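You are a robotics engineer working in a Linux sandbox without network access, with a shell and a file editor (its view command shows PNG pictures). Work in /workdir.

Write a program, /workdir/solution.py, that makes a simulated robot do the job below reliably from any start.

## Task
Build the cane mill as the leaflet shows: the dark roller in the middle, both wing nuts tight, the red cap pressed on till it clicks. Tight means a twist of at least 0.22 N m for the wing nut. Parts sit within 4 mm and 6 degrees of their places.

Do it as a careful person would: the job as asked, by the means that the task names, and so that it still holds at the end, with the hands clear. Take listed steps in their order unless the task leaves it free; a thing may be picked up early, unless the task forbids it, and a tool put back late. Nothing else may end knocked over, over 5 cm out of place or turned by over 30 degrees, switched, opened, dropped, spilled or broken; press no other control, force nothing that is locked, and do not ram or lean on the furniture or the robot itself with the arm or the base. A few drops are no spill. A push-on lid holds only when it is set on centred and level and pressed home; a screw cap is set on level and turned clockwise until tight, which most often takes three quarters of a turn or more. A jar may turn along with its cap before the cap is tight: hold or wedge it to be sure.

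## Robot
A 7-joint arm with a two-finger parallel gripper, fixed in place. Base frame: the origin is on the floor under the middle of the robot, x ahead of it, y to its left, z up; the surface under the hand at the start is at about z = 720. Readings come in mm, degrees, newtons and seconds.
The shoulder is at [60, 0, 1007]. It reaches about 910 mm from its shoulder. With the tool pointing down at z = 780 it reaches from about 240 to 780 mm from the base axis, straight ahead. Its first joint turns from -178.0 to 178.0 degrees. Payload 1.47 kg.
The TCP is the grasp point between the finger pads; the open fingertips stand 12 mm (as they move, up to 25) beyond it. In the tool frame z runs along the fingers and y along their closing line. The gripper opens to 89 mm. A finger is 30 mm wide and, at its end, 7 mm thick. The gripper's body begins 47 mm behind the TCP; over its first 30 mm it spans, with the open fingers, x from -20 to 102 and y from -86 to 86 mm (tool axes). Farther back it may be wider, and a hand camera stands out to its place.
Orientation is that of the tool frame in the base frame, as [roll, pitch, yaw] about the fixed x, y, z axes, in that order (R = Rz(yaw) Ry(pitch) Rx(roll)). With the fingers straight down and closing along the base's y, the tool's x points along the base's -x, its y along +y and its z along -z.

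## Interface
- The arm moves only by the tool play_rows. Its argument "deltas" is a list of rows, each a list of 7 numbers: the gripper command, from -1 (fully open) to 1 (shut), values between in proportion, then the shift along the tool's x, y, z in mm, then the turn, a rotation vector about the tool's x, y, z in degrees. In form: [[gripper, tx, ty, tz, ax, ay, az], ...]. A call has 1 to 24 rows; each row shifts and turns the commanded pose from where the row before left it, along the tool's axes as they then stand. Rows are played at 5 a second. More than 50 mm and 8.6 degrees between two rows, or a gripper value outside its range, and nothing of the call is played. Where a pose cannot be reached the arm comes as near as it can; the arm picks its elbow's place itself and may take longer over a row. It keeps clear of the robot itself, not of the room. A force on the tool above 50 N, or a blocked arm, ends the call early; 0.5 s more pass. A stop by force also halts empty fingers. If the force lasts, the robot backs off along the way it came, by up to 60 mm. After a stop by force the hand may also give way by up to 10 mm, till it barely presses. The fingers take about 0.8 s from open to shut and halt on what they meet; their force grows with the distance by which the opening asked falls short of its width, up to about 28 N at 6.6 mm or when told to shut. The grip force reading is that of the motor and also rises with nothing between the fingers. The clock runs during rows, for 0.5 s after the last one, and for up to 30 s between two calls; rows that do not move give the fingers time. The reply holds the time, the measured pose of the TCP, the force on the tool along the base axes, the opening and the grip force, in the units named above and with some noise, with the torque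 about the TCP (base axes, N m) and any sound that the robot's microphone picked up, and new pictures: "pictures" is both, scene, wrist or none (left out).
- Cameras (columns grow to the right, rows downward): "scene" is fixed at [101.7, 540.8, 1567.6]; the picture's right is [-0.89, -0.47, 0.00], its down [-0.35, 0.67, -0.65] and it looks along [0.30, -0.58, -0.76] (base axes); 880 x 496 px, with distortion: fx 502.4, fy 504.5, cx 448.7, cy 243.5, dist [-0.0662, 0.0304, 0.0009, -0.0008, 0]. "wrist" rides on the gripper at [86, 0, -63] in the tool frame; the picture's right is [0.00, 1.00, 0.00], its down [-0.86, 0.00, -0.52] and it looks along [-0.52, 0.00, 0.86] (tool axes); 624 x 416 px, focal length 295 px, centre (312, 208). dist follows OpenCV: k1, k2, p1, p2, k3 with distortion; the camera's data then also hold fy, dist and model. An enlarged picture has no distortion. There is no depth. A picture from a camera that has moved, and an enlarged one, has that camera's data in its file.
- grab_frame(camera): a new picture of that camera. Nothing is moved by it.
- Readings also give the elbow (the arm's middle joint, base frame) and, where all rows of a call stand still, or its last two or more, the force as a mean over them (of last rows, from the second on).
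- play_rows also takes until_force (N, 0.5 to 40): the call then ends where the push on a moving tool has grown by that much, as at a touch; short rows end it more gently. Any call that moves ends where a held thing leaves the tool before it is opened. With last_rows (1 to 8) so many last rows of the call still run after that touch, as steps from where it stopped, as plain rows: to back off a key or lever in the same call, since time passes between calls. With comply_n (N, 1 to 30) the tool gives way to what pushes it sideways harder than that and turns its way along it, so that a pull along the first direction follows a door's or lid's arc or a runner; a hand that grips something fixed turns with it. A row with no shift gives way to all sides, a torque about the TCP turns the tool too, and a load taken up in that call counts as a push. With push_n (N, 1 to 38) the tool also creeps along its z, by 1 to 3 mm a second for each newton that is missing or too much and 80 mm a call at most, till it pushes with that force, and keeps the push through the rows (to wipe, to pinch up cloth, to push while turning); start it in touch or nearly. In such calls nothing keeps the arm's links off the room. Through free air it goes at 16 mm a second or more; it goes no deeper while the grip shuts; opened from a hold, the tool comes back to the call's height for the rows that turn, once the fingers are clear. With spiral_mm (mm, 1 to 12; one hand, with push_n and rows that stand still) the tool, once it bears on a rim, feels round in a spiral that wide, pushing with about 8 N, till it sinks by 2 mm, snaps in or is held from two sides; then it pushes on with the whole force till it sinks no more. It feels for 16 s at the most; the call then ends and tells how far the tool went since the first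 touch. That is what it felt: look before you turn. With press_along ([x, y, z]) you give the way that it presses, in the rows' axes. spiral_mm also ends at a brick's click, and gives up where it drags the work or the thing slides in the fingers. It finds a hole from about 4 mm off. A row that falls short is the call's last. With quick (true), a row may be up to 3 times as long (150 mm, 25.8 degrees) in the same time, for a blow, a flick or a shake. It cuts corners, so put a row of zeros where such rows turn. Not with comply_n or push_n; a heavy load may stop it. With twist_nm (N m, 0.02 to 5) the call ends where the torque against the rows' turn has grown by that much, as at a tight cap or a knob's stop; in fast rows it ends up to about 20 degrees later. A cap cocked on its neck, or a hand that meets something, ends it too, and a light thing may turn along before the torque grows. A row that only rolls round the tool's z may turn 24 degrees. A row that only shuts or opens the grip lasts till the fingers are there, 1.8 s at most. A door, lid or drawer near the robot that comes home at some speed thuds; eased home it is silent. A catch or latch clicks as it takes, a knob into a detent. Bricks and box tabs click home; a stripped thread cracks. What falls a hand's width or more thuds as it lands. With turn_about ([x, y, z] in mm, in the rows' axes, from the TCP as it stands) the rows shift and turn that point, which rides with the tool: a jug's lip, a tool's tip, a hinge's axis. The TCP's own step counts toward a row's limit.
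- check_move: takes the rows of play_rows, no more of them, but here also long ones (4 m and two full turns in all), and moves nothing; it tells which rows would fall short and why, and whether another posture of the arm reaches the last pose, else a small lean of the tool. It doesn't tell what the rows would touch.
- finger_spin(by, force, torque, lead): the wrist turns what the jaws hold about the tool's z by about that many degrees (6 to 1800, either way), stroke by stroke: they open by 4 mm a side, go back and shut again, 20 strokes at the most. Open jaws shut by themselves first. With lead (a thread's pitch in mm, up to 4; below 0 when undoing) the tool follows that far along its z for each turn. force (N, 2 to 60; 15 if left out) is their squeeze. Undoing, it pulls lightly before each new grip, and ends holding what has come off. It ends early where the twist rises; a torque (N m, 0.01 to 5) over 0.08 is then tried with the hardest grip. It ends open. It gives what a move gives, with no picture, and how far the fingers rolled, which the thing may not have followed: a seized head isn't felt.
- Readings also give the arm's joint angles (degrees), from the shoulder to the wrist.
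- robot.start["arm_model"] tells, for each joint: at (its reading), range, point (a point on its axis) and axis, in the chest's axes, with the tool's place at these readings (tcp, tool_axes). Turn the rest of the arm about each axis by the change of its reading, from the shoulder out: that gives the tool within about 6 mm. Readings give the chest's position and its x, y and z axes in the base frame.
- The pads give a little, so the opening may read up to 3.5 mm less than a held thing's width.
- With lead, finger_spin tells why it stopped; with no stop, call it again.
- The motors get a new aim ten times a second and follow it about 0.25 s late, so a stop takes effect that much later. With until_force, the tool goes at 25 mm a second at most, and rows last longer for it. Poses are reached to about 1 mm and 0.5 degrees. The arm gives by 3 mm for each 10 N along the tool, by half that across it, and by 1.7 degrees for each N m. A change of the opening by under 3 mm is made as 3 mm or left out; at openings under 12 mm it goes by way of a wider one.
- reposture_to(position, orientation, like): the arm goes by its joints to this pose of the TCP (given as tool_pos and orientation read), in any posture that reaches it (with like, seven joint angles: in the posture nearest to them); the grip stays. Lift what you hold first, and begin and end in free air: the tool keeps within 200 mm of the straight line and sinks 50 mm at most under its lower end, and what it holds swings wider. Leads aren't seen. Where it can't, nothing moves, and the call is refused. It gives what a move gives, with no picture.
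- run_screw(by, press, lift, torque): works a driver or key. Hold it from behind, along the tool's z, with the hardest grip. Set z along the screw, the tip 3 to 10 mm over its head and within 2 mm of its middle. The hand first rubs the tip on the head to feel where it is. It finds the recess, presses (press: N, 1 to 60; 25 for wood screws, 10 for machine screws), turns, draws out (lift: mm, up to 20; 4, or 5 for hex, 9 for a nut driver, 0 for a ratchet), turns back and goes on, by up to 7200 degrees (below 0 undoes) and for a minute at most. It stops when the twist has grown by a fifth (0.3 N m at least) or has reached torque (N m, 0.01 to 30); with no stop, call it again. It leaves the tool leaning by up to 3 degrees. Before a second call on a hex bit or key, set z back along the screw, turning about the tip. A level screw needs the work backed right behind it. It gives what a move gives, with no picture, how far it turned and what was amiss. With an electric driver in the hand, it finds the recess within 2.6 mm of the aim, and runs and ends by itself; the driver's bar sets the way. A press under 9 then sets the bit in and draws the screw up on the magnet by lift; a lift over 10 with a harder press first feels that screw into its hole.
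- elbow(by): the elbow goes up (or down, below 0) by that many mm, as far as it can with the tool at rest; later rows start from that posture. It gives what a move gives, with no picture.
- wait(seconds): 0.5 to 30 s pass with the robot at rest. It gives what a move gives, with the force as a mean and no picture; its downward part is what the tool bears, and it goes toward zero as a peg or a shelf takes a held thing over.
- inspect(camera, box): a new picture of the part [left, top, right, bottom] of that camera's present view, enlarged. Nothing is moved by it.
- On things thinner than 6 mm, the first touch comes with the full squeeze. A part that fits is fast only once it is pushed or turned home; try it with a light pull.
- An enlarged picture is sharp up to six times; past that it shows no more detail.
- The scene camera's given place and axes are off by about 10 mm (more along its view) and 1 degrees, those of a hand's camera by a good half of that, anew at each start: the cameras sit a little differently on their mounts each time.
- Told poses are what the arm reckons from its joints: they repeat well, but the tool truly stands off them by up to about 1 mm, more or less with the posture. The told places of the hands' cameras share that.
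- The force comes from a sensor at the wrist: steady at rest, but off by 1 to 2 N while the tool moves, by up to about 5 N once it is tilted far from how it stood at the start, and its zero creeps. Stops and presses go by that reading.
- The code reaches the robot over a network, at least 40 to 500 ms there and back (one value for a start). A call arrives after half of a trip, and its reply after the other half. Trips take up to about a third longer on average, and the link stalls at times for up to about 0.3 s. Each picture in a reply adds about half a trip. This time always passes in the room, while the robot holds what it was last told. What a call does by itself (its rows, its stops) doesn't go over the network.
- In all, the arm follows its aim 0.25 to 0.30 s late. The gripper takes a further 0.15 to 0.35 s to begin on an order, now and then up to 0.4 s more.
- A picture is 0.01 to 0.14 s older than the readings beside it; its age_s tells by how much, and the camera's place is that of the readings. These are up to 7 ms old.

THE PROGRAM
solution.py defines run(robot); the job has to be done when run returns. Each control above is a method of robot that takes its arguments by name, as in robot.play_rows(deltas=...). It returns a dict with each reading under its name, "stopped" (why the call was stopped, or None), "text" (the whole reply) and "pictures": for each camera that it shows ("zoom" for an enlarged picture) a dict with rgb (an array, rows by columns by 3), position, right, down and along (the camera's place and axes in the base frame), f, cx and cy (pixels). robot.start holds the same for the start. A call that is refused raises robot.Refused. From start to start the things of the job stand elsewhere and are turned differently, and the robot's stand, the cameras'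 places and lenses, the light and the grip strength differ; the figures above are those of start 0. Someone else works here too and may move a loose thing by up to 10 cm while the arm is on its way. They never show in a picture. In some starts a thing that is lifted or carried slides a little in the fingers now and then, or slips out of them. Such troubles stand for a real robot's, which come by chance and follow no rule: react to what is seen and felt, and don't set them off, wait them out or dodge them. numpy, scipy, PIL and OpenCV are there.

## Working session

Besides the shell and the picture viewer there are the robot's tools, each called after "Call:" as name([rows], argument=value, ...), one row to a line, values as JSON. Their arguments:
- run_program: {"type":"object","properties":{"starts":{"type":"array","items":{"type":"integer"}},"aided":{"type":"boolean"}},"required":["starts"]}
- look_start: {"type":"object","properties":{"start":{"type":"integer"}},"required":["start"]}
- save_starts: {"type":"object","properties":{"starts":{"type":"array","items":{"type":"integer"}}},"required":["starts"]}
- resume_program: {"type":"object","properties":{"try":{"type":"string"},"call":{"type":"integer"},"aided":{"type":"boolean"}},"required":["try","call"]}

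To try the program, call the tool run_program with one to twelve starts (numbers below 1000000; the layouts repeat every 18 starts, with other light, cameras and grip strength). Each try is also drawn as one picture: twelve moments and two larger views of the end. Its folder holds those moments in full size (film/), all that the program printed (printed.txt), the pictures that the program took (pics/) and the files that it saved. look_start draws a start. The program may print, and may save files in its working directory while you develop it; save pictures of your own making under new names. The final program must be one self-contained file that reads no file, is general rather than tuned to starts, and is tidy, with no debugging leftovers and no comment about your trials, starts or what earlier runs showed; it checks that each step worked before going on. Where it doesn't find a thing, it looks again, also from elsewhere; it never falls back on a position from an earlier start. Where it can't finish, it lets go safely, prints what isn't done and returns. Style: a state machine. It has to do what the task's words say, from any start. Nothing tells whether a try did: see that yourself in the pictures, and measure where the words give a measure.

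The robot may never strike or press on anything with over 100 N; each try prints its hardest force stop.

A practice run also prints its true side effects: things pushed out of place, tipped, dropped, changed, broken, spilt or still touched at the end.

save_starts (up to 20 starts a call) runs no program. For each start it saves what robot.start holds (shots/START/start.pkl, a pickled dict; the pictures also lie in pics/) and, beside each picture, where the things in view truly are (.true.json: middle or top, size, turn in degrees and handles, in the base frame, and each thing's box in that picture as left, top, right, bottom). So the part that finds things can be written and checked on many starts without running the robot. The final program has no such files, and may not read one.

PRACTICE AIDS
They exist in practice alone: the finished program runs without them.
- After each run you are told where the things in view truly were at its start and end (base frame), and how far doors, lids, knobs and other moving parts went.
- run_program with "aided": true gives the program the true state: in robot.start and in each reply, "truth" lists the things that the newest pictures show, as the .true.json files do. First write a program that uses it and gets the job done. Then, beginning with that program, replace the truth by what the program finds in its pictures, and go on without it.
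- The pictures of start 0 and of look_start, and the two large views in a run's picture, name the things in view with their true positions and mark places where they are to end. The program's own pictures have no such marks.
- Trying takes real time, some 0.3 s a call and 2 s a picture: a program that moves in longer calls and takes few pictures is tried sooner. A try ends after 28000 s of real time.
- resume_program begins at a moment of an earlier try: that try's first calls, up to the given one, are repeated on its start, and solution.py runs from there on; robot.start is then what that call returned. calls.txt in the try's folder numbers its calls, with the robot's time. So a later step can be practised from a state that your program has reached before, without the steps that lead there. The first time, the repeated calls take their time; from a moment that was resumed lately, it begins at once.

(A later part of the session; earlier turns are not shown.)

```bash
cd /workdir/dev; cat src/45_planning.py
```

```text
# --------------------------------------------------------------------------------------
# Planning: where the hand fits, and how to hold a part
# --------------------------------------------------------------------------------------

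HOVER = 90.0            # the hand comes straight down on a part from this height
STEEPEST = 61.0         # the most that the tool may lean
LEAN_COST = 0.06        # for each degree


@dataclass(eq=False)
class Hold:
    """A way to hold a part: the tool's pose in the part's frame."""
    grip: Grip
    tool: np.ndarray
    cost: float
    straight: bool          # fit to build the part in with
    rough: bool = False     # the part may turn anyhow as the fingers shut


@dataclass(eq=False)
class Way:
    """How the tool leaves a pose: straight up to a corner, and on to a pose over everything."""
    corner: np.ndarray
    top: np.ndarray
    joints: np.ndarray      # at the top


@dataclass(eq=False)
class Plan:
    """Take a thing with the tool at pick, and let go of it with the tool at drop."""
    thing: Thing
    hold: Hold
    pick: np.ndarray
    opening: float
    drop: np.ndarray
    cost: float


@functools.lru_cache(maxsize=None)
def holds(kind):
    found = []
    swings = [0, 180] + [s * t for s in SIDES for t in (10, 20, 33, 45, 57, 70, 80, 90, 105, 123, 135, 150)]
    for rank, grip in enumerate(kind.grips):
        inward = -UP if grip.across[2] == 0 else Y
        frame = np.c_[np.cross(grip.across, inward), grip.across, inward]
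        phases = range(0, kind.period or 1, 15 if grip.round else 180)
        for phase, swing, bite, side in itertools.product(phases, swings, grip.bites, (0, 6, -6, 11, -11)):
            if side == 0 or swing % 90:
                tool = (pose(grip.at, turn(UP * phase) @ frame @ turn(Y * swing))
                        @ pose((side, 0, bite - fingertip(grip.width))))
                cost = 2 * min(rank, 1) + 0.4 * (grip.bites[0] - bite) + 0.15 * abs(side)
                straight = abs(swing) <= 45 if kind is STRAINERS else rank == swing == 0
                found.append(Hold(grip, tool, cost, straight))
    return found


def copies(T, period):
    """The poses that come to the same for a thing with this period."""
    return [T @ pose(yaw=yaw) for yaw in range(0, 360, period or 15)]


def leans(hold, places):
    """How far the tool leans with a hold on a part at each place; endless if it is too far or too low."""
    upward = (places @ hold.tool)[:, 2]
    angles = np.degrees(np.arccos(np.clip(-upward[:, 2], -1, 1)))
    lowest = (upward[:, :3] @ finger_shape(hold.grip.width).corners.T).min(1) + upward[:, 3]
    return np.where((angles < STEEPEST) & (lowest > TABLE + 1.1), angles, np.inf)


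class World:
    """The things on the table, and the room that they leave for the arm."""

    def __init__(self, kinematics):
        self.kinematics, self.things, self.table = kinematics, [], None
        self.failed_holds = []
        self.picks = {}         # by thing and hold, as far as they have been worked out

    def all(self, kind):
        return [t for t in self.things if t.kind is kind]

    def loose(self, kind=None):
        return [t for t in self.things if t.kind.grips and not t.built_in and kind in (None, t.kind)]

    def movable(self):
        return [t for t in self.things if not t.built_in and t.kind not in (MILL, SHEET)]

    def missing(self):
        return [k for k in LOOSE_KINDS if len(self.all(k)) < k.count]

    def without(self, *things):
        return [t for t in self.things if t not in things]

    @staticmethod
    def clearance(body, things, most):
        return min([most] + [gap(body, t.body, most) for t in things])

    def posture(self, tools, near, margin):
        """Joint angles for poses that follow each other, with the wrist and forearm clear; or None."""
        near = self.kinematics.solve(tools[:1])[0][0] if near is None else near
        angles, joints, reached = self.kinematics.solve(tools, near, margin)
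        if not reached.all() or np.abs(np.diff(angles, axis=0)).max(initial=0) > 45:
            return None
        line = np.vstack([np.r_[np.linspace(j[3], j[5], 12), np.linspace(j[5], apply(tool, UP * -190), 5)]
                          for j, tool in zip(joints, tools)])
        room = 65 + 10 * margin
        if line[:, 2].min() < TABLE + room or any(
                t.kind.shape.nearest(apply(inverse(t.pose), line), room) < room for t in self.things):
            return None
        return angles

    def ceiling(self):
        """The level over which the arm may go by its joints, sinking as it may."""
        return max([TABLE + 160] + [heights(t.body)[1] for t in self.things if t.kind is not SHEET]) + 65

    def vantage(self, point, out, left):
        """A tool pose over everything from which the camera sees a point, looking so far out and left."""
        azimuth, radius = polar_of(pose(point))[:2]
        z = self.ceiling() + 20
        out = np.clip(out, *np.degrees(np.arctan2((radius - 620, radius - 400), z + 95 - point[2])))
        tool = polar_pose(azimuth, 0, 0, 31 + out, left, 0)
        camera = tool @ NOMINAL_HAND_EYE
        tool = shifted(tool, point - camera[:3, 3])
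        return shifted(tool, camera[:3, 2] * (z - tool[2, 3]) / camera[2, 2])

    def way_up(self, tool, rise, things, load=None, near=None, margin=1.0):
        """A way from a pose, straight up by rise at least; load is a body in the tool's frame.

        Plans keep a margin, which may be given up when they are carried out.
        """
        bodies = [(finger_shape(40.0), pose()), (hand_shape(FULL_OPENING), pose())] + [load] * bool(load)
        full = max(rise, self.ceiling() - min(heights((shape, tool @ T))[0] for shape, T in bodies))
        azimuth, radius, z, *attitude = polar_of(tool)
        radii = sorted({float(np.clip(radius, 300, 600)), 600, 540, 470, 400}, key=lambda r: abs(r - radius))
        for r, up in itertools.product(radii, (full, (full + rise) / 2, rise)):
            corner, top = shifted(tool, UP * up), polar_pose(azimuth, r, z + full, *attitude)
            angles = self.posture([tool, *between(tool, corner, 60), *between(corner, top, 60)], near, margin)
            if angles is not None and all(self.clearance((shape, at @ T), things, 12) >= 7 + 5 * margin
                                          for at in between(corner, top, 20) for shape, T in bodies):
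                return Way(corner, top, angles[-1])
        return None

    def low_way(self, start, end, things, load, sag):
        """Poses from start to end that keep just over the things; None if the arm cannot follow them.

        The load, a body in the tool's frame, is given room to slide down by sag.
        """
        relief = np.full((len(MAP_Y), len(MAP_X)), TABLE)
        for corners in (apply(t.pose, solid.corners) for t in things for solid in t.kind.shape.solids):
            under = cells_in(cv2.convexHull(np.float32(corners[:, :2]))[:, 0])
            relief[under] = np.maximum(relief[under], corners[:, 2].max())
        relief = ndimage.maximum_filter(relief, 13) + 12
        hand = np.vstack([finger_shape(40.0).samples, hand_shape(60.0).samples])
        course, levels = [start, *round_about(start, end)], []
        for T in course:
            points = np.vstack([apply(T, hand), apply(T @ load[1], load[0].samples) - UP * sag])
            cells = (points[:, 1::-1] - (MAP_Y[0], MAP_X[0])).T / CELL
            ground = ndimage.map_coordinates(relief, cells, order=0, mode="nearest")
            levels.append(T[2, 3] + (ground - points[:, 2]).max())
        levels = ndimage.maximum_filter1d(levels, 3)
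        levels = np.minimum(np.maximum.accumulate(levels), np.maximum.accumulate(levels[::-1])[::-1])
        course = [shifted(T, UP * (level - T[2, 3])) for T, level in zip(course, levels)]
        path = between(start, shifted(start, UP * 20), 10)
        for T in (*course, end):
            path += between(path[-1], T, 32)
        if any(gap((hand_shape(60.0), T), (ROBOT_COLUMN, pose()), 25) < 25 for T in course):
            return None
        return None if self.posture(path, self.kinematics.solve(path)[0], 0.5) is None else path

    def crowding(self, tool, openings, part, things):
        """A cost for how tight it is for the hand round a part (a body) and over it; None if it does not fit."""
        fixed = [t for t in things if t.built_in or t.kind is MILL]
        loose = [t for t in things if t not in fixed]
        hand, cost = hand_shape(max(openings)), 0.0
        if heights((hand, tool))[0] < TABLE + 6 or gap((hand, tool), (ROBOT_COLUMN, pose()), 30) < 30:
            return None
        if gap((hand, tool), part, 4) < 4 or gap((finger_shape(min(openings) + 3), tool), part, 0.3) < 0.3:
            return None
        limits = [(hand, fixed, 3, 20), (hand, loose, 4, 20)]
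        for fingers in map(finger_shape, openings):
            limits += [(fingers, fixed, 0.8, 4), (fingers, loose, 1.5, 8)]
            if heights((fingers, tool))[0] < TABLE + 1.1:
                return None
        for shape, near, least, ample in limits:
            room = self.clearance((shape, tool), near, ample)
            if room < least:
                return None
            cost += 2 * (1 - room / ample) ** 2
        for z in range(15, 200, 20):
            if any(self.clearance((shape, shifted(tool, UP * z)), near, least) < least
                   for shape, near, least, _ in limits):
                return None
        return cost

    def best_pose(self, kind, hold, places, things, plays, rise):
        """The cheapest (cost, tool, opening) for a hold on a part at one of the places, or None."""
        costs = LEAN_COST * leans(hold, places)
        places, costs = places[np.isfinite(costs)], costs[np.isfinite(costs)]
        if not len(places):
            return None
        tools = places @ hold.tool
        q, _, reached = self.kinematics.solve(tools)
        costs += (q[:, 6] / 150) ** 4 + 2 * (np.abs(q[:, 5]) < 12) + np.where(reached, 0, np.inf)
        best, budget, load = None, np.inf, (kind.shape, inverse(hold.tool))
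        for k, (rank, play) in itertools.product(np.argsort(costs), enumerate(plays)):
            if costs[k] + rank < budget:
                openings = hold.grip.width, min(hold.grip.width + 2 * play, FULL_OPENING)
                tight = self.crowding(tools[k], openings, (kind.shape, places[k]), things)
                if tight is None or costs[k] + rank + tight >= budget:
                    continue
                if self.way_up(tools[k], rise, things, load):
                    best = costs[k] + rank + tight, tools[k], openings[1]
                    budget = best[0] - 0.3
                else:
                    costs[k] = np.inf
        return best

    def can_take(self, kind, T, things, straight=False):
        sources = np.array(copies(T, kind.period))
        return any(self.best_pose(kind, hold, sources, things, (4,), HOVER)
                   for hold in holds(kind) if (hold.straight if straight else hold.grip.lifts))

    def transfer(self, thing, places, rise=HOVER, straight=False, budget=30.0):
        """The cheapest plan that takes a thing to one of the places, or None."""
        kind, others, best = thing.kind, self.without(thing), None
        sources, places = np.array(copies(thing.pose, kind.period)), np.array(places)
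        costs = {hold: hold.cost + 3 * self.failed_holds.count(hold)
                 for hold in holds(kind) if (hold.straight if straight else hold.grip.lifts)}
        least = {hold: cost + LEAN_COST * (leans(hold, sources).min() + leans(hold, places).min())
                 for hold, cost in costs.items()}
        for hold in sorted(least, key=least.get):
            if least[hold] >= budget:
                break
            if (thing, hold) not in self.picks:
                self.picks[thing, hold] = self.best_pose(kind, hold, sources, others, (8, 4), HOVER)
            pick = self.picks[thing, hold]
            drop = pick and self.best_pose(kind, hold, places, others, (3.5,), rise)
            if drop and costs[hold] + pick[0] + drop[0] < budget:
                best = Plan(thing, hold, pick[1], pick[2], drop[1], costs[hold] + pick[0] + drop[0])
                budget = best.cost - 0.5
        return best

    def slide(self, thing):
        """A plan that slides a thing along the table to where it can be lifted, or None."""
        kind, others = thing.kind, self.without(thing)
        sources, room = np.array(copies(thing.pose, kind.period)), self.clearance(thing.body, others, 6) - 1
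        picks = [(hold, self.best_pose(kind, hold, sources, others, (8, 4), HOVER)) for hold in holds(kind)
                 if not hold.grip.lifts and not hold.tool[0, 2] and hold not in self.failed_holds]
        picks = sorted(((hold, *pick) for hold, pick in picks if pick), key=lambda p: p[0].cost + p[1])[:6]
        for distance, (x, y) in itertools.product((30, 60, 100, 150) if picks else (), circle(1, sides=12)):
            path = [np.array([x, y, 0]) * d for d in range(10, distance + 1, 10)]
            bodies = [(kind.shape, shifted(thing.pose, d)) for d in path]
            if (min(self.clearance(body, others, 6) for body in bodies) > room
                    and self.from_edge(thing.middle + path[-1]) > 50 and self.can_take(kind, bodies[-1][1], others)):
                for hold, cost, tool, opening in picks:
                    if self.way_up(shifted(tool, path[-1]), HOVER, others) and None not in (
                            self.crowding(shifted(tool, d), (hold.grip.width, opening), body, others)
                            for d, body in zip(path, bodies)):
                        return Plan(thing, hold, tool, opening, shifted(tool, path[-1]), cost)
        return None

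    def grabs(self, thing):
        """(cost, width, tool pose) for all the ways to shut the fingers on what stands out of a thing."""
        points = apply(thing.pose, thing.kind.shape.samples) - thing.middle
        chance = np.random.default_rng(len(self.failed_holds))      # another choice after each failure
        for yaw, lean, cant in itertools.product(range(0, 360, 15), range(-60, 61, 15), (0, 15, -15)):
            R = turn(UP * yaw) @ turn((cant, lean, 0)) @ TOOL_DOWN
            x, y, z = (points @ R).T
            for side, bite in itertools.product((0, 6, -6, 11, -11), (6, 2, -2, -6)):
                span = y[(np.abs(x - side) < 15) & (z < bite)]
                if len(span) > 10 and z.min() < bite - 4 and np.ptp(span) < FULL_OPENING - 6:
                    width = float(np.ceil(np.ptp(span)))
                    at = thing.middle + R @ (side, (span.min() + span.max()) / 2, bite - fingertip(width))
                    yield (LEAN_COST * abs(lean) + 0.1 * (abs(cant) + abs(side)) - 0.25 * bite + 0.03 * width
                           + 0.3 * (np.ptp(y) - width) + chance.uniform(0, 1)), width, pose(at, R)

    def grab(self, thing):
        """A plan that takes a thing out of a tight place anyhow, or None."""
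        shape, others = thing.kind.shape, self.without(thing)
        obstacles = np.vstack([apply(t.pose, t.kind.shape.samples) for t in others])
        obstacles = obstacles[np.linalg.norm(obstacles - thing.middle, axis=1) < 220]
        for cost, width, tool in sorted(self.grabs(thing), key=lambda grab: grab[0]):
            hold = Hold(Grip(tuple(shape.middle), width, ()), inverse(thing.pose) @ tool, cost, False, True)
            near = apply(inverse(tool), obstacles)
            if (finger_shape(width + 5).nearest(near, 1) > 0.8 and hand_shape(width + 5).nearest(near, 4) > 3
                    and self.crowding(tool, (width, width + 5), thing.body, others) is not None
                    and self.way_up(tool, HOVER, others, (shape, inverse(hold.tool)))):
                return Plan(thing, hold, tool, width + 5, tool, cost)
        return None

    def from_edge(self, point):
        return cv2.pointPolygonTest(np.float32(self.table), tuple(point[:2]), True)

    def free_spots(self, thing, most=4):
        """Places on the table with much room round them, well within reach."""
        spots = np.array([polar_pose(azimuth, radius, TABLE, 0, 0, 0)[:3, 3]
                          for azimuth in range(-66, 67, 3) for radius in range(350, 620, 20)])
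        inside = np.array([self.from_edge(spot) for spot in spots])
        room = np.min([cKDTree(apply(t.pose, t.kind.shape.samples)[:, :2]).query(spots[:, :2])[0]
                       for t in self.without(thing)], axis=0)
        score = np.minimum(np.minimum(room, inside), 140) - 0.02 * np.linalg.norm(spots - thing.middle, axis=1)
        score -= 0.15 * np.abs(np.linalg.norm((spots - SHOULDER)[:, :2], axis=1) - 470)
        score[np.minimum(room, inside - 20) < thing.kind.shape.radius / 2 + 25] = -np.inf
        chosen = []
        while len(chosen) < most and np.isfinite(score.max()):
            chosen.append(spots[score.argmax()])
            score[np.linalg.norm(spots - chosen[-1], axis=1) < 100] = -np.inf
        return chosen

    def stages(self, thing):
        """Sets of places from which a thing may be easier to build in, the most promising first."""
        kind, shape, spots = thing.kind, thing.kind.shape, self.free_spots(thing)

        def on_table(*ways, towards=-1.0):
            for spot in spots:
                places = [resting(shape, turn(UP * yaw) @ R, *spot[:2]) for yaw in range(0, 360, 15) for R in ways]
                yield [T for T in places if unit((SHOULDER - spot)[:2]) @ T[:2, 2] >= towards]

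        def tilted(angle):
            axes = {grip.across for grip in kind.grips if grip.across[2] == 0} | {(int(kind.period > 0), 0, 0)}
            return [turn(np.multiply(axis, s * angle)) for s in SIDES for axis in axes if any(axis)]

        if kind is STRAINERS:       # it does not stand by itself, and lying it is best taken off something narrow
            for stand in (t for t in self.loose(BUSHES) + self.loose(GEARS) + self.all(BLOCK) if t.tilt < 5):
                places = [resting(shape, turn(UP * yaw) @ R, *stand.middle[:2], heights(stand.body)[1])
                          for yaw in range(0, 360, 30) for R in tilts(90, -90)]
                yield [T for T in places if self.can_take(kind, T, self.without(thing), straight=True)]
            return
        yield from on_table(np.eye(3))
        if kind.rights and thing.tilt > kind.rights:
            yield from on_table(*tilted(kind.rights))
        lying = tilted(90) if kind.period in (0, 90) else tilts(90, -90)
        yield from on_table(*lying, towards=0.6)        # its top to the robot: so it is easiest to stand up
        yield from on_table(*lying)
        yield from on_table(thing.pose[:3, :3])

    def trapped(self, newcomer):
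        """The loose parts that touch the mill, or could not be taken once a newcomer is built in."""
        mill = [t for t in self.things if t.built_in or t.kind is MILL] + [newcomer]
        return [t for t in self.loose() if gap(t.body, newcomer.body, 200) < 200
                and (self.clearance(t.body, mill, 2) < 2 or not self.can_take(t.kind, t.pose, mill))]

    def plan_for(self, step, goal):
        """A plan that builds a part in, or else one that prepares for that; and which it is."""
        self.picks, parts, best = {}, self.loose(step.kind), None
        places = copies(shifted(goal, UP * step.release), 0 if step.kind is NUTS else step.kind.period)
        neighbours = [t for t in self.loose() if t not in parts and self.clearance(t.body, parts, 60) < 60]
        trapped = self.trapped(Thing(step.kind, goal, True))
        for group, last_resort in ((trapped, trapped), (parts, ()), (neighbours, parts)):
            for part in (t for t in group if t in parts):
                best = self.transfer(part, places, step.entries[0] + 15, True, best.cost if best else 14) or best
            if best:
                return best, True
            for stage in itertools.zip_longest(*map(self.stages, group)):
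                for part, spots in zip(group, stage):
                    best = spots and self.transfer(part, spots, budget=best.cost if best else 30) or best
                if best:
                    return best, False
            best = next(filter(None, itertools.chain(map(self.slide, group), map(self.grab, last_resort))), None)
            if best:
                return best, False
        raise Trouble(f"the {step.kind.name} cannot be taken")
```

```bash
cd /workdir/dev; cat exp/harness.py; cat dbuild.py; cat build.py; cat f.sh v.sh
```

```text
# ---- dev harness
MAX_TROUBLE=8
import re,pickle,time,base64,traceback
np.set_printoptions(precision=1,suppress=True,linewidth=200)
KINDS={k.name:k for k in (MILL,SHEET,*LOOSE_KINDS)}
class H: n=0; job=None; f=None; t0=0; quiet=0; before=None; sups=None
def log(*a):
    H.f.write(re.sub(r'(?<=[^ ]) +',' ',' '.join(f'{x:.2f}' if isinstance(x,float) else str(x) for x in a)).replace('[ ','[').replace(' ]',']').replace("'",'').replace('until_force','uf')+'\n'); H.f.flush()
class Spy:
    def __init__(s,r): s._r=r; s.start=r.start; s.Refused=r.Refused
    def __getattr__(s,name):
        f=getattr(s._r,name)
        def g(**k):
            H.n+=1
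            try: r=f(**k)
            except s.Refused as e: log(H.n,name,'REFUSED',e); raise
            if name in('inspect','grab_frame'): return r
            if name=='check_move': return r
            if r['stopped']: H.stops.write(f'{H.n} {r["stopped"]}\n'); H.stops.flush()
            o={a:b for a,b in k.items() if a not in('deltas','position','orientation','like')}
            extra=''
            if 'deltas' in k:
                d=np.array(k['deltas']); extra=f'{len(d)}r z{d[:,3].sum():.0f}'
            j=H.job; rel=''
            if j is not None and j.mill is not None and j.grasp is not None:
                R=Rotation.from_euler("xyz", r["orientation"], degrees=True).as_matrix()
                P=inverse(j.mill.pose)@pose(r['tool_pos'],R)@j.grasp; rel=f'part {P[:3,3]} yaw {heading(P[:3,0]):.1f} tilt {angle_between(P[:3,2],UP):.1f}'
            else: rel=f"at {np.array(r['tool_pos'])}"
            if j is not None and 'deltas' in k and not r['stopped'] and 'push_n' not in k:
                A=j.arm.aim
                for x in k['deltas']: A=A@pose(x[1:4],turn(x[4:]))
                rel+=f" e{np.array(r['tool_pos'])-A[:3,3]}"
            T=[l for l in r['text'].split('\n') if l and not any(l.startswith(x) for x in('clock','tool_pos','orientation','contact_force','wrist_torque','width','grip_force','joint angles','elbow','chest','truth','joints allow','mean force'))]
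            T=[re.sub(r'; the commanded pose.*','',l).replace('the force on the tool changed by as much as was asked','touch').replace('stopped in row ','@').replace('the tool went since the first touch','went') for l in T]
            log(f'  {H.n} t{r["clock"]:.0f}',name.replace('play_rows','rows'),extra,o or '','->',rel,'F',np.array(r.get('mean force',r['contact_force'])),'Mz %.2f'%r['wrist_torque'][2],'w',r['width'],' | '.join(T)[:330])
            return r
        return g
def overlay(view,items,name):
    im=view.rgb.copy()
    for sh,T,col,others in items:
        p,d=view.outline(sh,T,others,most=3000)
        for u in view.project(apply(T,p)): cv2.circle(im,(int(round(u[0]*16)),int(round(u[1]*16))),9,col,-1,cv2.LINE_AA,4)
    cv2.imwrite(f'ov_{H.n:04d}_{name}.jpg',im[...,::-1],[cv2.IMWRITE_JPEG_QUALITY,92])
_fit=fit_pose
def fit_pose(views,shape,T,spread,others=(),*a,**k):
    P,s=_fit(views,shape,T,spread,others,*a,**k)
    name=next((k.name for k in KINDS.values() if k.shape is shape),'x').replace(' ','_')
    if H.sups is not None: H.sups.append((name,s))
    if not H.quiet:
        R=views[0].tool[:3,:3]; T=H.before if H.before is not None else T; H.before=None
        log(f'  {H.n} fit {name} s {s:.2f} d(tool) {R.T@(apply(P,shape.middle)-apply(T,shape.middle))} rot {R.T@turn_of(P[:3,:3]@T[:3,:3].T)}')
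        overlay(views[-1],[(shape,P,(0,255,0),others)],name)
    return P,s
def hinted(name,f):
    m=getattr(Job,name)
    def g(s,*a,**k):
        H.before=f(s,*a)
        return m(s,*a,**k)
    setattr(Job,name,g)
hinted('refit',lambda s,t,*a:t.pose); hinted('check',lambda s:s.goal); hinted('refit_grasp',lambda s:s.held); hinted('on_shaft',lambda s:pose((*s.goal[:2,3],TABLE+32.3),s.goal[:3,:3]))
_fm=Job.moved
def moved(s,views,near=None):
    H.quiet+=1; H.sups=[]
    r=_fm(s,views,near); H.quiet-=1
    if H.sups: log(f'  {H.n} review',' '.join(f'{n[:4]}{v:.2f}' for n,v in sorted(H.sups,key=lambda x:x[1])[:3]),'moved',[(t.kind.name,t.middle) for t in r])
    H.sups=None
    return r
Job.moved=moved
_rate=Finder.rate
def rate(s,*a,**k):
    r=_rate(s,*a,**k); H.rated+=r; return r
Finder.rate=rate; H.rated=[]
_fmi=Job.take_stock
def take_stock(s,views,near=None):
    old=list(s.world.things); H.rated=[]; r=_fmi(s,views,near); new=[t for t in s.world.things if t not in old]; sc={id(t):x for x,t in H.rated}
    log('  found',[f'{t.kind.name} {t.middle}@{t.tilt:.0f} s{sc[id(t)]:.2f}' for t in new] if len(new)<6 else f'{len(new)} min {min(sc[id(t)] for t in new):.2f}','missing',[k.name for k in s.world.missing()],'leads',[p.round() for p in s.leads])
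    if len(views)<10: pickle.dump(dict(snap=snapshot(s),near=near,new=[s.world.things.index(t) for t in new],views=pack(views)),open(f'search{H.n}.pkl','wb'))
    return r
Job.take_stock=take_stock
_lw=World.low_way
def low_way(s,a,b,*r):
    p=_lw(s,a,b,*r); log('  way','HIGH' if p is None else f'low {len(p)} z',*([] if p is None else [np.array([T[2,3]-TABLE for T in p[2::max(1,len(p)//8)]]).round().astype(int)])); return p
World.low_way=low_way
def lean(T): return angle_between(T[:3,2],-UP)
def pack(v): return [dict(rgb=cv2.imencode('.png',x.rgb)[1],f=x.f,centre=x.centre,tool=x.tool,opening=x.opening) for x in v]
def quiet(f):
    def g(*a,**k):
        H.quiet+=1
        try: return f(*a,**k)
        finally: H.quiet-=1
    return g
Finder.find=quiet(Finder.find); calibrate=quiet(calibrate); find_leaflet=quiet(find_leaflet)
_sweep=Job.sweep
def sweep(s):
    v=_sweep(s)
    pickle.dump(pack(v),open(f'sweep{s.sweeps}.pkl','wb'))
    return v
Job.sweep=sweep
def snapshot(j):
    w=j.world
    return dict(things=[(t.kind.name,t.pose,t.built_in) for t in w.things],built=[w.things.index(t) for t in j.built],table=w.table,hue=j.hue,he=j.arm.hand_eye,n=H.n,sweeps=j.sweeps,jaws=j.arm.jaws,
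                start={k:(v if k!='pictures' else {'wrist':{**v['wrist'],'rgb':np.zeros((416,624,0),np.uint8)}}) for k,v in j.arm.robot.start.items() if k in('arm_model','chest position','pictures')})
def restore(j,d):
    w=j.world; w.things=[Thing(KINDS[n],T,b) for n,T,b in d['things']]; j.built=[w.things[i] for i in d['built']]
    w.table=d['table']; j.hue=d['hue']; j.arm.hand_eye=d['he']; H.n=d['n']; j.sweeps=d['sweeps']; j.mill=w.all(MILL)[0]; j.arm.jaws=d['jaws']
def traced(name):
    f=getattr(Job,name)
    def g(s):
        if name=='choose':
            pickle.dump(snapshot(s),open(f'snap_{H.n}.pkl','wb'))
            if len(s.built)>=STOP_AT: return State.DONE
        log(f'{H.n} [{time.time()-H.t0:.0f}s] {name.upper()}',s.steps[min(len(s.built),len(s.steps)-1)].name)
        try: r=f(s)
        except Trouble as e:
            log(f'{H.n} TROUBLE in {name}:',e)
            if len(s.troubles)>=MAX_TROUBLE: raise SystemError(str(e))
            raise
        if name=='survey':
            log('  he',s.arm.hand_eye[:3,3]-NOMINAL_HAND_EYE[:3,3],'mill',s.mill.pose[:3,3],heading(s.mill.pose[:3,0]))
        if name=='choose' and r is State.LOCATE:
            p=s.plan; h=p.hold
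            log(f'  plan {p.thing.kind.name} {p.thing.middle}@{p.thing.tilt:.0f} build={s.building} g{"ROUGH%.0f"%h.grip.width if h.rough else p.thing.kind.grips.index(h.grip)} hc{h.cost:.1f} c{p.cost:.1f} lean {lean(p.pick):.0f}/{lean(p.drop):.0f} spin {polar_of(p.pick)[5]:.0f}/{polar_of(p.drop)[5]:.0f} to {p.drop[:3,3]}')
        return r
    setattr(Job,name,g)
for st in State:
    if hasattr(Job,st.name.lower()): traced(st.name.lower())
_print=print
def print(*a): pass
def run(robot):
    H.f=open('log.txt','w'); H.stops=open('stops.txt','w'); H.t0=time.time(); cv2.setNumThreads(1)
    spy=Spy(robot); d=pickle.loads(base64.b64decode(RESUME)) if RESUME else None
    if d: spy.start={**robot.start,**d['start']}
    j=H.job=Job(spy)
    if d: restore(j,d)
    try:
        if 'EXPERIMENT' in globals(): EXPERIMENT(j)
        else: j.run(State.CHOOSE if d else State.SURVEY)
    except Exception as e:
        log(traceback.format_exc() if not isinstance(e,Trouble) else ''); _print('ENDED',repr(e))
    _print(f'built {len(j.built)} calls {H.n} real {time.time()-H.t0:.0f}s cpu {time.process_time():.0f}s')
# usage: dbuild.py stop_at [snapshot|-] [extra files]
import sys,subprocess,base64,os
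os.chdir('/workdir/dev')
snap=sys.argv[2] if len(sys.argv)>2 and sys.argv[2]!='-' else None
open('/tmp/cfg.py','w').write(f"STOP_AT={sys.argv[1]}\nRESUME={base64.b64encode(open(snap,'rb').read()) if snap else None!r}\n")
subprocess.run(['python','build.py','99','/tmp/cfg.py','exp/harness.py',*sys.argv[3:]])
# usage: build.py [upto] [extra files...]  -> /workdir/solution.py
import sys,glob,os
here=os.path.dirname(os.path.abspath(__file__))
upto=int(sys.argv[1]) if len(sys.argv)>1 else 99
s=''.join(open(f).read() for f in sorted(glob.glob(here+'/src/*.py')) if int(os.path.basename(f)[:2])<=upto)
for f in sys.argv[2:]: s+='\n'+open(f).read()
s=s.rstrip()+'\n'
compile(s,'solution.py','exec')
open('/workdir/solution.py','w').write(s); print(len(s.splitlines()),'lines')
#!/bin/bash
# compact view of a log: states, fits, stops and guarded moves.  usage: f.sh run [from_call] [to_call]
awk -v a=${2:-0} -v b=${3:-99999} '{n=$1+0; if(n>0)c=n} c>=a&&c<=b' /workdir/runs/$1*/log.txt | grep -E "s\] |TROUBLE|fit |plan |@[0-9]|\{|found|moved \[\(|Error|^X|sound|click|thud" | grep -vE "\] (CHOOSE|LOCATE|PICK|CHECK)|uf: 8\} -> at [^@]*$" | sed -E 's/ t[0-9]+ rows//; s/ rot \[[^]]*\]//' | cut -c1-${W:-190}
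#!/bin/bash
# full view of a log between calls. usage: v.sh run from to
awk -v a=$2 -v b=$3 '{n=$1+0; if(n>0)c=n} c>=a&&c<=b' /workdir/runs/$1*/log.txt | sed -E 's/ t[0-9]+ rows//; s/ t[0-9]+ reposture_to/ repo/; s/ Mz -?0.0[0-2]//; s/\[[0-9]+s\] //' | cut -c1-${W:-170}
```

```bash
cd /workdir/dev; python dbuild.py 99
```

```text
2410 lines
```

Call:
run_program(starts=[90,91,97,99,100,104])

```text
start 90: the program ran to its end; ended at 1600 s after 862 calls; force stops 0; side effects: none; picture: runs/041_start90/film.png
truly, at the start (base frame, mm): pale roller middle [516.0, 271.0, 786.0], turned 123.0 degrees; brass bush middle [480.0, 371.0, 731.0], turned 58.0 degrees; brass bush middle [491.0, 115.0, 731.0], turned 29.0 degrees; brass bush middle [407.0, 152.0, 731.0], turned 77.0 degrees; black pillar middle [373.0, -313.0, 757.0], turned 19.0 degrees; brass bush middle [347.0, 184.0, 731.0], turned -88.0 degrees; brass bush middle [466.0, 187.0, 731.0], turned 78.0 degrees; brass bush middle [411.0, 220.0, 731.0], turned -63.0 degrees; dark king roller middle [695.0, 15.0, 798.0], turned -158.0 degrees; red head beam middle [459.0, -288.0, 726.0], turned -99.0 degrees; yellow gear middle [683.0, -197.0, 731.0], turned 127.0 degrees; yellow gear middle [366.0, -419.0, 731.0], turned -114.0 degrees; black pillar middle [552.0, -520.0, 757.0], turned -103.0 degrees; yellow gear middle [467.0, -525.0, 731.0], turned 37.0 degrees; mill crank middle [344.0, -206.0, 751.0], turned 36.0 degrees; juice strainer middle [440.0, 26.0, 744.0], turned -116.0 degrees
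truly, at the end (base frame, mm): pale roller middle [580.0, -29.0, 818.0], turned 15.0 degrees; brass bush middle [579.0, -29.0, 849.0], turned -41.0 degrees; black pillar middle [580.0, 27.0, 801.0], turned 119.0 degrees; dark king roller middle [579.0, -81.0, 830.0], turned -180.0 degrees; red head beam middle [580.0, -80.0, 845.0], turned -90.0 degrees; yellow gear middle [580.0, -132.0, 871.0], turned 105.0 degrees; yellow gear middle [580.0, -29.0, 871.0], turned -165.0 degrees; black pillar middle [580.0, -186.0, 801.0], turned -104.0 degrees; yellow gear middle [578.0, -80.0, 871.0], turned 90.0 degrees; mill crank middle [533.0, -80.0, 911.0], turned -180.0 degrees; juice strainer middle [530.0, -80.0, 765.0], turned 90.0 degrees; pale roller middle [579.0, -132.0, 818.0], turned -165.0 degrees; wing nut middle [580.0, -186.0, 864.0], turned -43.0 degrees; wing nut middle [580.0, 26.0, 864.0], turned -16.0 degrees; red shaft cap middle [578.0, -81.0, 907.0], turned -137.0 degrees; strainer holder middle [440.0, 26.0, 728.0], turned -116.0 degrees
built 20 calls 862 real 2592s cpu 160s

start 91: the program ran to its end; ended at 1694 s after 830 calls; force stops 0; side effects: none; picture: runs/041_start91/film.png
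truly, at the start (base frame, mm): pale roller middle [481.0, 379.0, 786.0], turned -72.0 degrees; brass bush middle [416.0, -72.0, 731.0], turned 20.0 degrees; brass bush middle [375.0, 107.0, 731.0], turned 177.0 degrees; brass bush middle [404.0, 198.0, 731.0], turned 102.0 degrees; black pillar middle [556.0, -390.0, 757.0], turned 145.0 degrees; brass bush middle [414.0, 2.0, 731.0], turned -174.0 degrees; brass bush middle [323.0, -10.0, 731.0], turned 11.0 degrees; brass bush middle [430.0, 127.0, 731.0], turned 63.0 degrees; dark king roller middle [748.0, 131.0, 798.0], turned -119.0 degrees; red head beam middle [338.0, -376.0, 726.0], turned -88.0 degrees; yellow gear middle [424.0, -203.0, 731.0], turned 164.0 degrees; yellow gear middle [475.0, -384.0, 731.0], turned -137.0 degrees; black pillar middle [496.0, -509.0, 757.0], turned 18.0 degrees; yellow gear middle [589.0, -631.0, 731.0], turned -173.0 degrees; mill crank middle [371.0, -605.0, 751.0], turned 49.0 degrees; juice strainer middle [319.0, -184.0, 744.0], turned -95.0 degrees
truly, at the end (base frame, mm): pale roller middle [531.0, -79.0, 818.0], turned -165.0 degrees; black pillar middle [531.0, -236.0, 801.0], turned 114.0 degrees; dark king roller middle [531.0, -130.0, 830.0], turned -90.0 degrees; red head beam middle [531.0, -130.0, 845.0], turned -90.0 degrees; yellow gear middle [531.0, -79.0, 871.0], turned -165.0 degrees; yellow gear middle [531.0, -130.0, 871.0], turned -90.0 degrees; black pillar middle [531.0, -24.0, 801.0], turned 7.0 degrees; yellow gear middle [531.0, -181.0, 871.0], turned -165.0 degrees; mill crank middle [486.0, -130.0, 912.0], turned -180.0 degrees; juice strainer middle [481.0, -131.0, 765.0], turned -90.0 degrees; pale roller middle [531.0, -181.0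, 818.0], turned -165.0 degrees; wing nut middle [530.0, -236.0, 864.0], turned -66.0 degrees; wing nut middle [530.0, -24.0, 864.0], turned 140.0 degrees; red shaft cap middle [531.0, -130.0, 906.0], turned -23.0 degrees; leaflet middle [753.0, -223.0, 853.0], turned -91.0 degrees; roller holder middle [570.0, 154.0, 734.0], turned -95.0 degrees
built 20 calls 830 real 2728s cpu 119s

start 97: the program ran to its end; ended at 1680 s after 849 calls; force stops 0; side effects: none; picture: runs/041_start97/film.png
truly, at the start (base frame, mm): pale roller middle [699.0, 294.0, 786.0], turned -97.0 degrees; brass bush middle [489.0, 368.0, 731.0], turned -175.0 degrees; brass bush middle [381.0, 255.0, 731.0], turned 163.0 degrees; brass bush middle [264.0, 378.0, 731.0], turned -2.0 degrees; black pillar middle [478.0, -391.0, 757.0], turned -19.0 degrees; brass bush middle [292.0, 478.0, 731.0], turned -127.0 degrees; brass bush middle [290.0, 246.0, 731.0], turned -101.0 degrees; brass bush middle [313.0, 329.0, 731.0], turned 91.0 degrees; dark king roller middle [377.0, 415.0, 798.0], turned -70.0 degrees; red head beam middle [270.0, -237.0, 726.0], turned 85.0 degrees; yellow gear middle [413.0, 102.0, 731.0], turned 178.0 degrees; yellow gear middle [667.0, -21.0, 731.0], turned 1.0 degrees; black pillar middle [374.0, -345.0, 757.0], turned -89.0 degrees; yellow gear middle [546.0, -220.0, 731.0], turned 115.0 degrees; mill crank middle [408.0, -124.0, 751.0], turned 56.0 degrees; juice strainer middle [321.0, 18.0, 744.0], turned -101.0 degrees
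truly, at the end (base frame, mm): pale roller middle [530.0, -32.0, 818.0], turned -165.0 degrees; brass bush middle [531.0, 71.0, 848.0], turned 179.0 degrees; black pillar middle [531.0, 126.0, 801.0], turned 83.0 degrees; dark king roller middle [530.0, 20.0, 830.0], turned -180.0 degrees; red head beam middle [531.0, 20.0, 845.0], turned -90.0 degrees; yellow gear middle [531.0, -32.0, 871.0], turned 15.0 degrees; yellow gear middle [531.0, 71.0, 871.0], turned 14.0 degrees; black pillar middle [530.0, -86.0, 801.0], turned -97.0 degrees; yellow gear middle [530.0, 20.0, 871.0], turned 180.0 degrees; mill crank middle [484.0, 19.0, 911.0], turned -180.0 degrees; juice strainer middle [481.0, 20.0, 765.0], turned -90.0 degrees; pale roller middle [531.0, 71.0, 818.0], turned 15.0 degrees; wing nut middle [530.0, 126.0, 864.0], turned 172.0 degrees; wing nut middle [530.0, -86.0, 863.0], turned -52.0 degrees; red shaft cap middle [529.0, 20.0, 907.0], turned -151.0 degrees; leaflet middle [809.0, 20.0, 853.0], turned -90.0 degrees
built 20 calls 849 real 2621s cpu 128s

start 99: the program ran to its end; ended at 1961 s after 940 calls; force stops 0; side effects: none; picture: runs/041_start99/film.png
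truly, at the start (base frame, mm): pale roller middle [289.0, 623.0, 786.0], turned -110.0 degrees; brass bush middle [751.0, 378.0, 731.0], turned -60.0 degrees; brass bush middle [613.0, 424.0, 731.0], turned 83.0 degrees; brass bush middle [279.0, 312.0, 731.0], turned 161.0 degrees; black pillar middle [714.0, -225.0, 757.0], turned -70.0 degrees; brass bush middle [334.0, 426.0, 731.0], turned -123.0 degrees; brass bush middle [356.0, 296.0, 731.0], turned -86.0 degrees; brass bush middle [326.0, 526.0, 731.0], turned 106.0 degrees; dark king roller middle [640.0, 145.0, 768.0], turned 129.0 degrees; red head beam middle [377.0, -86.0, 726.0], turned 89.0 degrees; yellow gear middle [496.0, -251.0, 731.0], turned 29.0 degrees; yellow gear middle [294.0, -248.0, 731.0], turned 107.0 degrees; black pillar middle [579.0, -44.0, 757.0], turned -109.0 degrees; yellow gear middle [387.0, -278.0, 731.0], turned -52.0 degrees; mill crank middle [467.0, -130.0, 751.0], turned 45.0 degrees; juice strainer middle [375.0, 132.0, 744.0], turned -83.0 degrees
truly, at the end (base frame, mm): pale roller middle [480.0, 172.0, 818.0], turned -75.0 degrees; brass bush middle [480.0, 172.0, 849.0], turned 131.0 degrees; black pillar middle [480.0, 227.0, 801.0], turned 6.0 degrees; dark king roller middle [480.0, 121.0, 830.0], turned 0.0 degrees; red head beam middle [480.0, 121.0, 845.0], turned -90.0 degrees; yellow gear middle [480.0, 172.0, 871.0], turned 105.0 degrees; yellow gear middle [480.0, 121.0, 871.0], turned -180.0 degrees; black pillar middle [480.0, 15.0, 801.0], turned -53.0 degrees; yellow gear middle [480.0, 69.0, 871.0], turned -75.0 degrees; mill crank middle [435.0, 121.0, 912.0], turned 180.0 degrees; juice strainer middle [430.0, 120.0, 765.0], turned -91.0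 degrees; pale roller middle [480.0, 69.0, 818.0], turned 105.0 degrees; wing nut middle [480.0, 14.0, 864.0], turned 164.0 degrees; wing nut middle [480.0, 226.0, 864.0], turned -5.0 degrees; red shaft cap middle [480.0, 121.0, 906.0], turned -166.0 degrees; strainer holder middle [374.0, 132.0, 728.0], turned -83.0 degrees
built 20 calls 940 real 3030s cpu 173s

start 100: the program ran to its end; ended at 1603 s after 909 calls; force stops 0; side effects: none; picture: runs/041_start100/film.png
truly, at the start (base frame, mm): pale roller middle [336.0, 527.0, 786.0], turned 45.0 degrees; brass bush middle [343.0, 265.0, 731.0], turned -77.0 degrees; brass bush middle [608.0, 135.0, 731.0], turned -111.0 degrees; brass bush middle [416.0, 355.0, 731.0], turned -136.0 degrees; black pillar middle [303.0, -107.0, 757.0], turned 118.0 degrees; brass bush middle [233.0, 362.0, 731.0], turned -123.0 degrees; brass bush middle [304.0, 112.0, 731.0], turned 28.0 degrees; brass bush middle [405.0, 284.0, 731.0], turned -32.0 degrees; dark king roller middle [387.0, 93.0, 798.0], turned 25.0 degrees; red head beam middle [350.0, -258.0, 726.0], turned 173.0 degrees; yellow gear middle [542.0, -195.0, 731.0], turned -42.0 degrees; yellow gear middle [311.0, -415.0, 731.0], turned 105.0 degrees; black pillar middle [649.0, -272.0, 757.0], turned -109.0 degrees; yellow gear middle [386.0, -48.0, 731.0], turned 95.0 degrees; mill crank middle [461.0, -389.0, 751.0], turned -87.0 degrees; juice strainer middle [298.0, -7.0, 744.0], turned -65.0 degrees
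truly, at the end (base frame, mm): pale roller middle [480.0, 71.0, 818.0], turned -75.0 degrees; black pillar middle [480.0, -86.0, 801.0], turned 76.0 degrees; brass bush middle [481.0, 71.0, 849.0], turned 43.0 degrees; dark king roller middle [480.0, 20.0, 830.0], turned 0.0 degrees; red head beam middle [480.0, 20.0, 845.0], turned -90.0 degrees; yellow gear middle [479.0, 20.0, 871.0], turned 0.0 degrees; yellow gear middle [481.0, 71.0, 871.0], turned 105.0 degrees; black pillar middle [480.0, 126.0, 801.0], turned -15.0 degrees; yellow gear middle [480.0, -31.0, 871.0], turned 105.0 degrees; mill crank middle [434.0, 20.0, 911.0], turned 180.0 degrees; juice strainer middle [431.0, 20.0, 765.0], turned 90.0 degrees; pale roller middle [480.0, -31.0, 818.0], turned -74.0 degrees; wing nut middle [480.0, 126.0, 864.0], turned -4.0 degrees; wing nut middle [480.0, -86.0, 864.0], turned 150.0 degrees; red shaft cap middle [478.0, 20.0, 907.0], turned -119.0 degrees; strainer holder middle [298.0, -7.0, 728.0], turned -65.0 degrees
built 20 calls 909 real 2546s cpu 145s

start 104: the program ran to its end; ended at 2104 s after 1038 calls; force stops 1, the hardest at 52 N; side effects: none; picture: runs/041_start104/film.png
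truly, at the start (base frame, mm): pale roller middle [461.0, 377.0, 786.0], turned 79.0 degrees; brass bush middle [787.0, 214.0, 731.0], turned -136.0 degrees; brass bush middle [478.0, 261.0, 731.0], turned -78.0 degrees; brass bush middle [381.0, 293.0, 731.0], turned -70.0 degrees; black pillar middle [607.0, -306.0, 757.0], turned 91.0 degrees; brass bush middle [602.0, 431.0, 731.0], turned -131.0 degrees; brass bush middle [357.0, 428.0, 731.0], turned 15.0 degrees; brass bush middle [408.0, 12.0, 731.0], turned 71.0 degrees; dark king roller middle [657.0, 107.0, 798.0], turned 97.0 degrees; red head beam middle [278.0, -486.0, 726.0], turned -88.0 degrees; yellow gear middle [648.0, -380.0, 731.0], turned -119.0 degrees; yellow gear middle [384.0, -358.0, 731.0], turned -44.0 degrees; black pillar middle [506.0, -237.0, 757.0], turned -24.0 degrees; yellow gear middle [638.0, -214.0, 731.0], turned 26.0 degrees; mill crank middle [405.0, -481.0, 751.0], turned -77.0 degrees; juice strainer middle [395.0, -154.0, 744.0], turned -80.0 degrees
truly, at the end (base frame, mm): pale roller middle [531.0, -81.0, 818.0], turned -75.0 degrees; black pillar middle [531.0, 76.0, 801.0], turned 172.0 degrees; brass bush middle [531.0, -81.0, 849.0], turned -139.0 degrees; dark king roller middle [531.0, -30.0, 830.0], turned 90.0 degrees; red head beam middle [531.0, -30.0, 845.0], turned -90.0 degrees; yellow gear middle [531.0, -30.0, 871.0], turned -90.0 degrees; yellow gear middle [531.0, 21.0, 871.0], turned -75.0 degrees; black pillar middle [531.0, -136.0, 801.0], turned -59.0 degrees; yellow gear middle [531.0, -81.0, 871.0], turned 15.0 degrees; mill crank middle [486.0, -30.0, 912.0], turned -180.0 degrees; juice strainer middle [481.0, -29.0, 765.0], turned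 -90.0 degrees; pale roller middle [531.0, 21.0, 818.0], turned -165.0 degrees; wing nut middle [530.0, -136.0, 864.0], turned 142.0 degrees; wing nut middle [530.0, 76.0, 864.0], turned -13.0 degrees; red shaft cap middle [531.0, -30.0, 906.0], turned 175.0 degrees; leaflet middle [802.0, -109.0, 853.0], turned -91.0 degrees
built 20 calls 1038 real 3083s cpu 171s
```

```bash
cd /workdir/dev; grep -E "TROUBLE|thud|moved \[\(|REFUSED|HIGH|out of reach" ../runs/041*/log.txt | sed 's#../runs/041_##; s#/log.txt##' | cut -c1-220; cat ../runs/041*/stops.txt | grep -v "changed by as much" | cut -c1-160 | sort | uniq -c | sort -rn | head -20
```

```text
start100:  way HIGH
start100:292 TROUBLE in seat: the head beam did not arrive (stopped in row 6: the held thing left the tool; the commanded pose is now the measured one)
start100:  way HIGH
start100:  way HIGH
start100:591 TROUBLE in set_down: the way up was stopped (stopped in row 7: the held thing left the tool; the commanded pose is now the measured one)
start100:  way HIGH
start100:642 reposture_to REFUSED it found no way there; nothing moved
start100:671 TROUBLE in seat: the wing nut did not arrive (stopped in row 8: the held thing left the tool; the commanded pose is now the measured one)
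start100:770 TROUBLE in seat: the gear did not arrive (stopped in row 6: the held thing left the tool; the commanded pose is now the measured one)
start104:376 TROUBLE in seat: the bush did not arrive (stopped in row 6: the held thing left the tool; the commanded pose is now the measured one)
start104:512 TROUBLE in seat: the bush did not arrive (stopped in row 6: the held thing left the tool; the commanded pose is now the measured one)
start104:663 TROUBLE in pick: the fingers met something on their way to the wing nut
start104:  way HIGH
start104:713 TROUBLE in seat: the wing nut did not arrive (stopped in row 14: the held thing left the tool; the commanded pose is now the measured one)
start104:  way HIGH
start104:914 TROUBLE in seat: the crank did not arrive (stopped in row 6: the held thing left the tool; the commanded pose is now the measured one)
start104:982 TROUBLE in set_down: the red cap did not arrive (stopped in row 6: the held thing left the tool; the commanded pose is now the measured one)
start90:604 TROUBLE in pick: the wing nut is not between the fingers
start90:626 TROUBLE in pick: the wing nut is not between the fingers
start90:  way HIGH
start91:  way HIGH
start91:477 reposture_to REFUSED it found no way there; nothing moved
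start91:478 reposture_to REFUSED it found no way there; nothing moved
start91:743 TROUBLE in pick: the gear is not between the fingers
start97:180 TROUBLE in pick: the bush is not between the fingers
start99:156 TROUBLE in pick: the bush is not between the fingers
start99:  way HIGH
start99:  way HIGH
start99:  way HIGH
start99:  way HIGH
      1 982 stopped in row 6: the held thing left the tool; the commanded pose is now the measured one
      1 964 stopped in row 5: it sank and bears again, or is held from two sides; the commanded pose is now the measured one
      1 914 stopped in row 6: the held thing left the tool; the commanded pose is now the measured one
      1 873 stopped in row 5: it sank and bears again, or is held from two sides; the commanded pose is now the measured one
      1 820 stopped in row 7: the torque grew by the amount asked; the commanded pose is now the measured one
      1 807 stopped in row 9: the torque grew by the amount asked; the commanded pose is now the measured one
      1 795 stopped in row 5: it sank and bears again, or is held from two sides; the commanded pose is now the measured one
      1 770 stopped in row 6: the held thing left the tool; the commanded pose is now the measured one
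      1 749 stopped in row 9: the torque grew by the amount asked; the commanded pose is now the measured one
      1 736 stopped in row 3: the held thing left the tool; the commanded pose is now the measured one
      1 730 stopped in row 9: the torque grew by the amount asked; the commanded pose is now the measured one
      1 713 stopped in row 14: the held thing left the tool; the commanded pose is now the measured one
      1 710 stopped in row 9: the torque grew by the amount asked; the commanded pose is now the measured one
      1 671 stopped in row 8: the held thing left the tool; the commanded pose is now the measured one
      1 658 stopped in row 10: the torque grew by the amount asked; the commanded pose is now the measured one
      1 644 stopped in row 9: the torque grew by the amount asked; the commanded pose is now the measured one
      1 607 stopped in row 8: the torque grew by the amount asked; the commanded pose is now the measured one
      1 603 stopped in row 1: the held thing left the tool; the commanded pose is now the measured one
      1 591 stopped in row 7: the held thing left the tool; the commanded pose is now the measured one
      1 575 stopped in row 11: the torque grew by the amount asked; the commanded pose is now the measured one
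```

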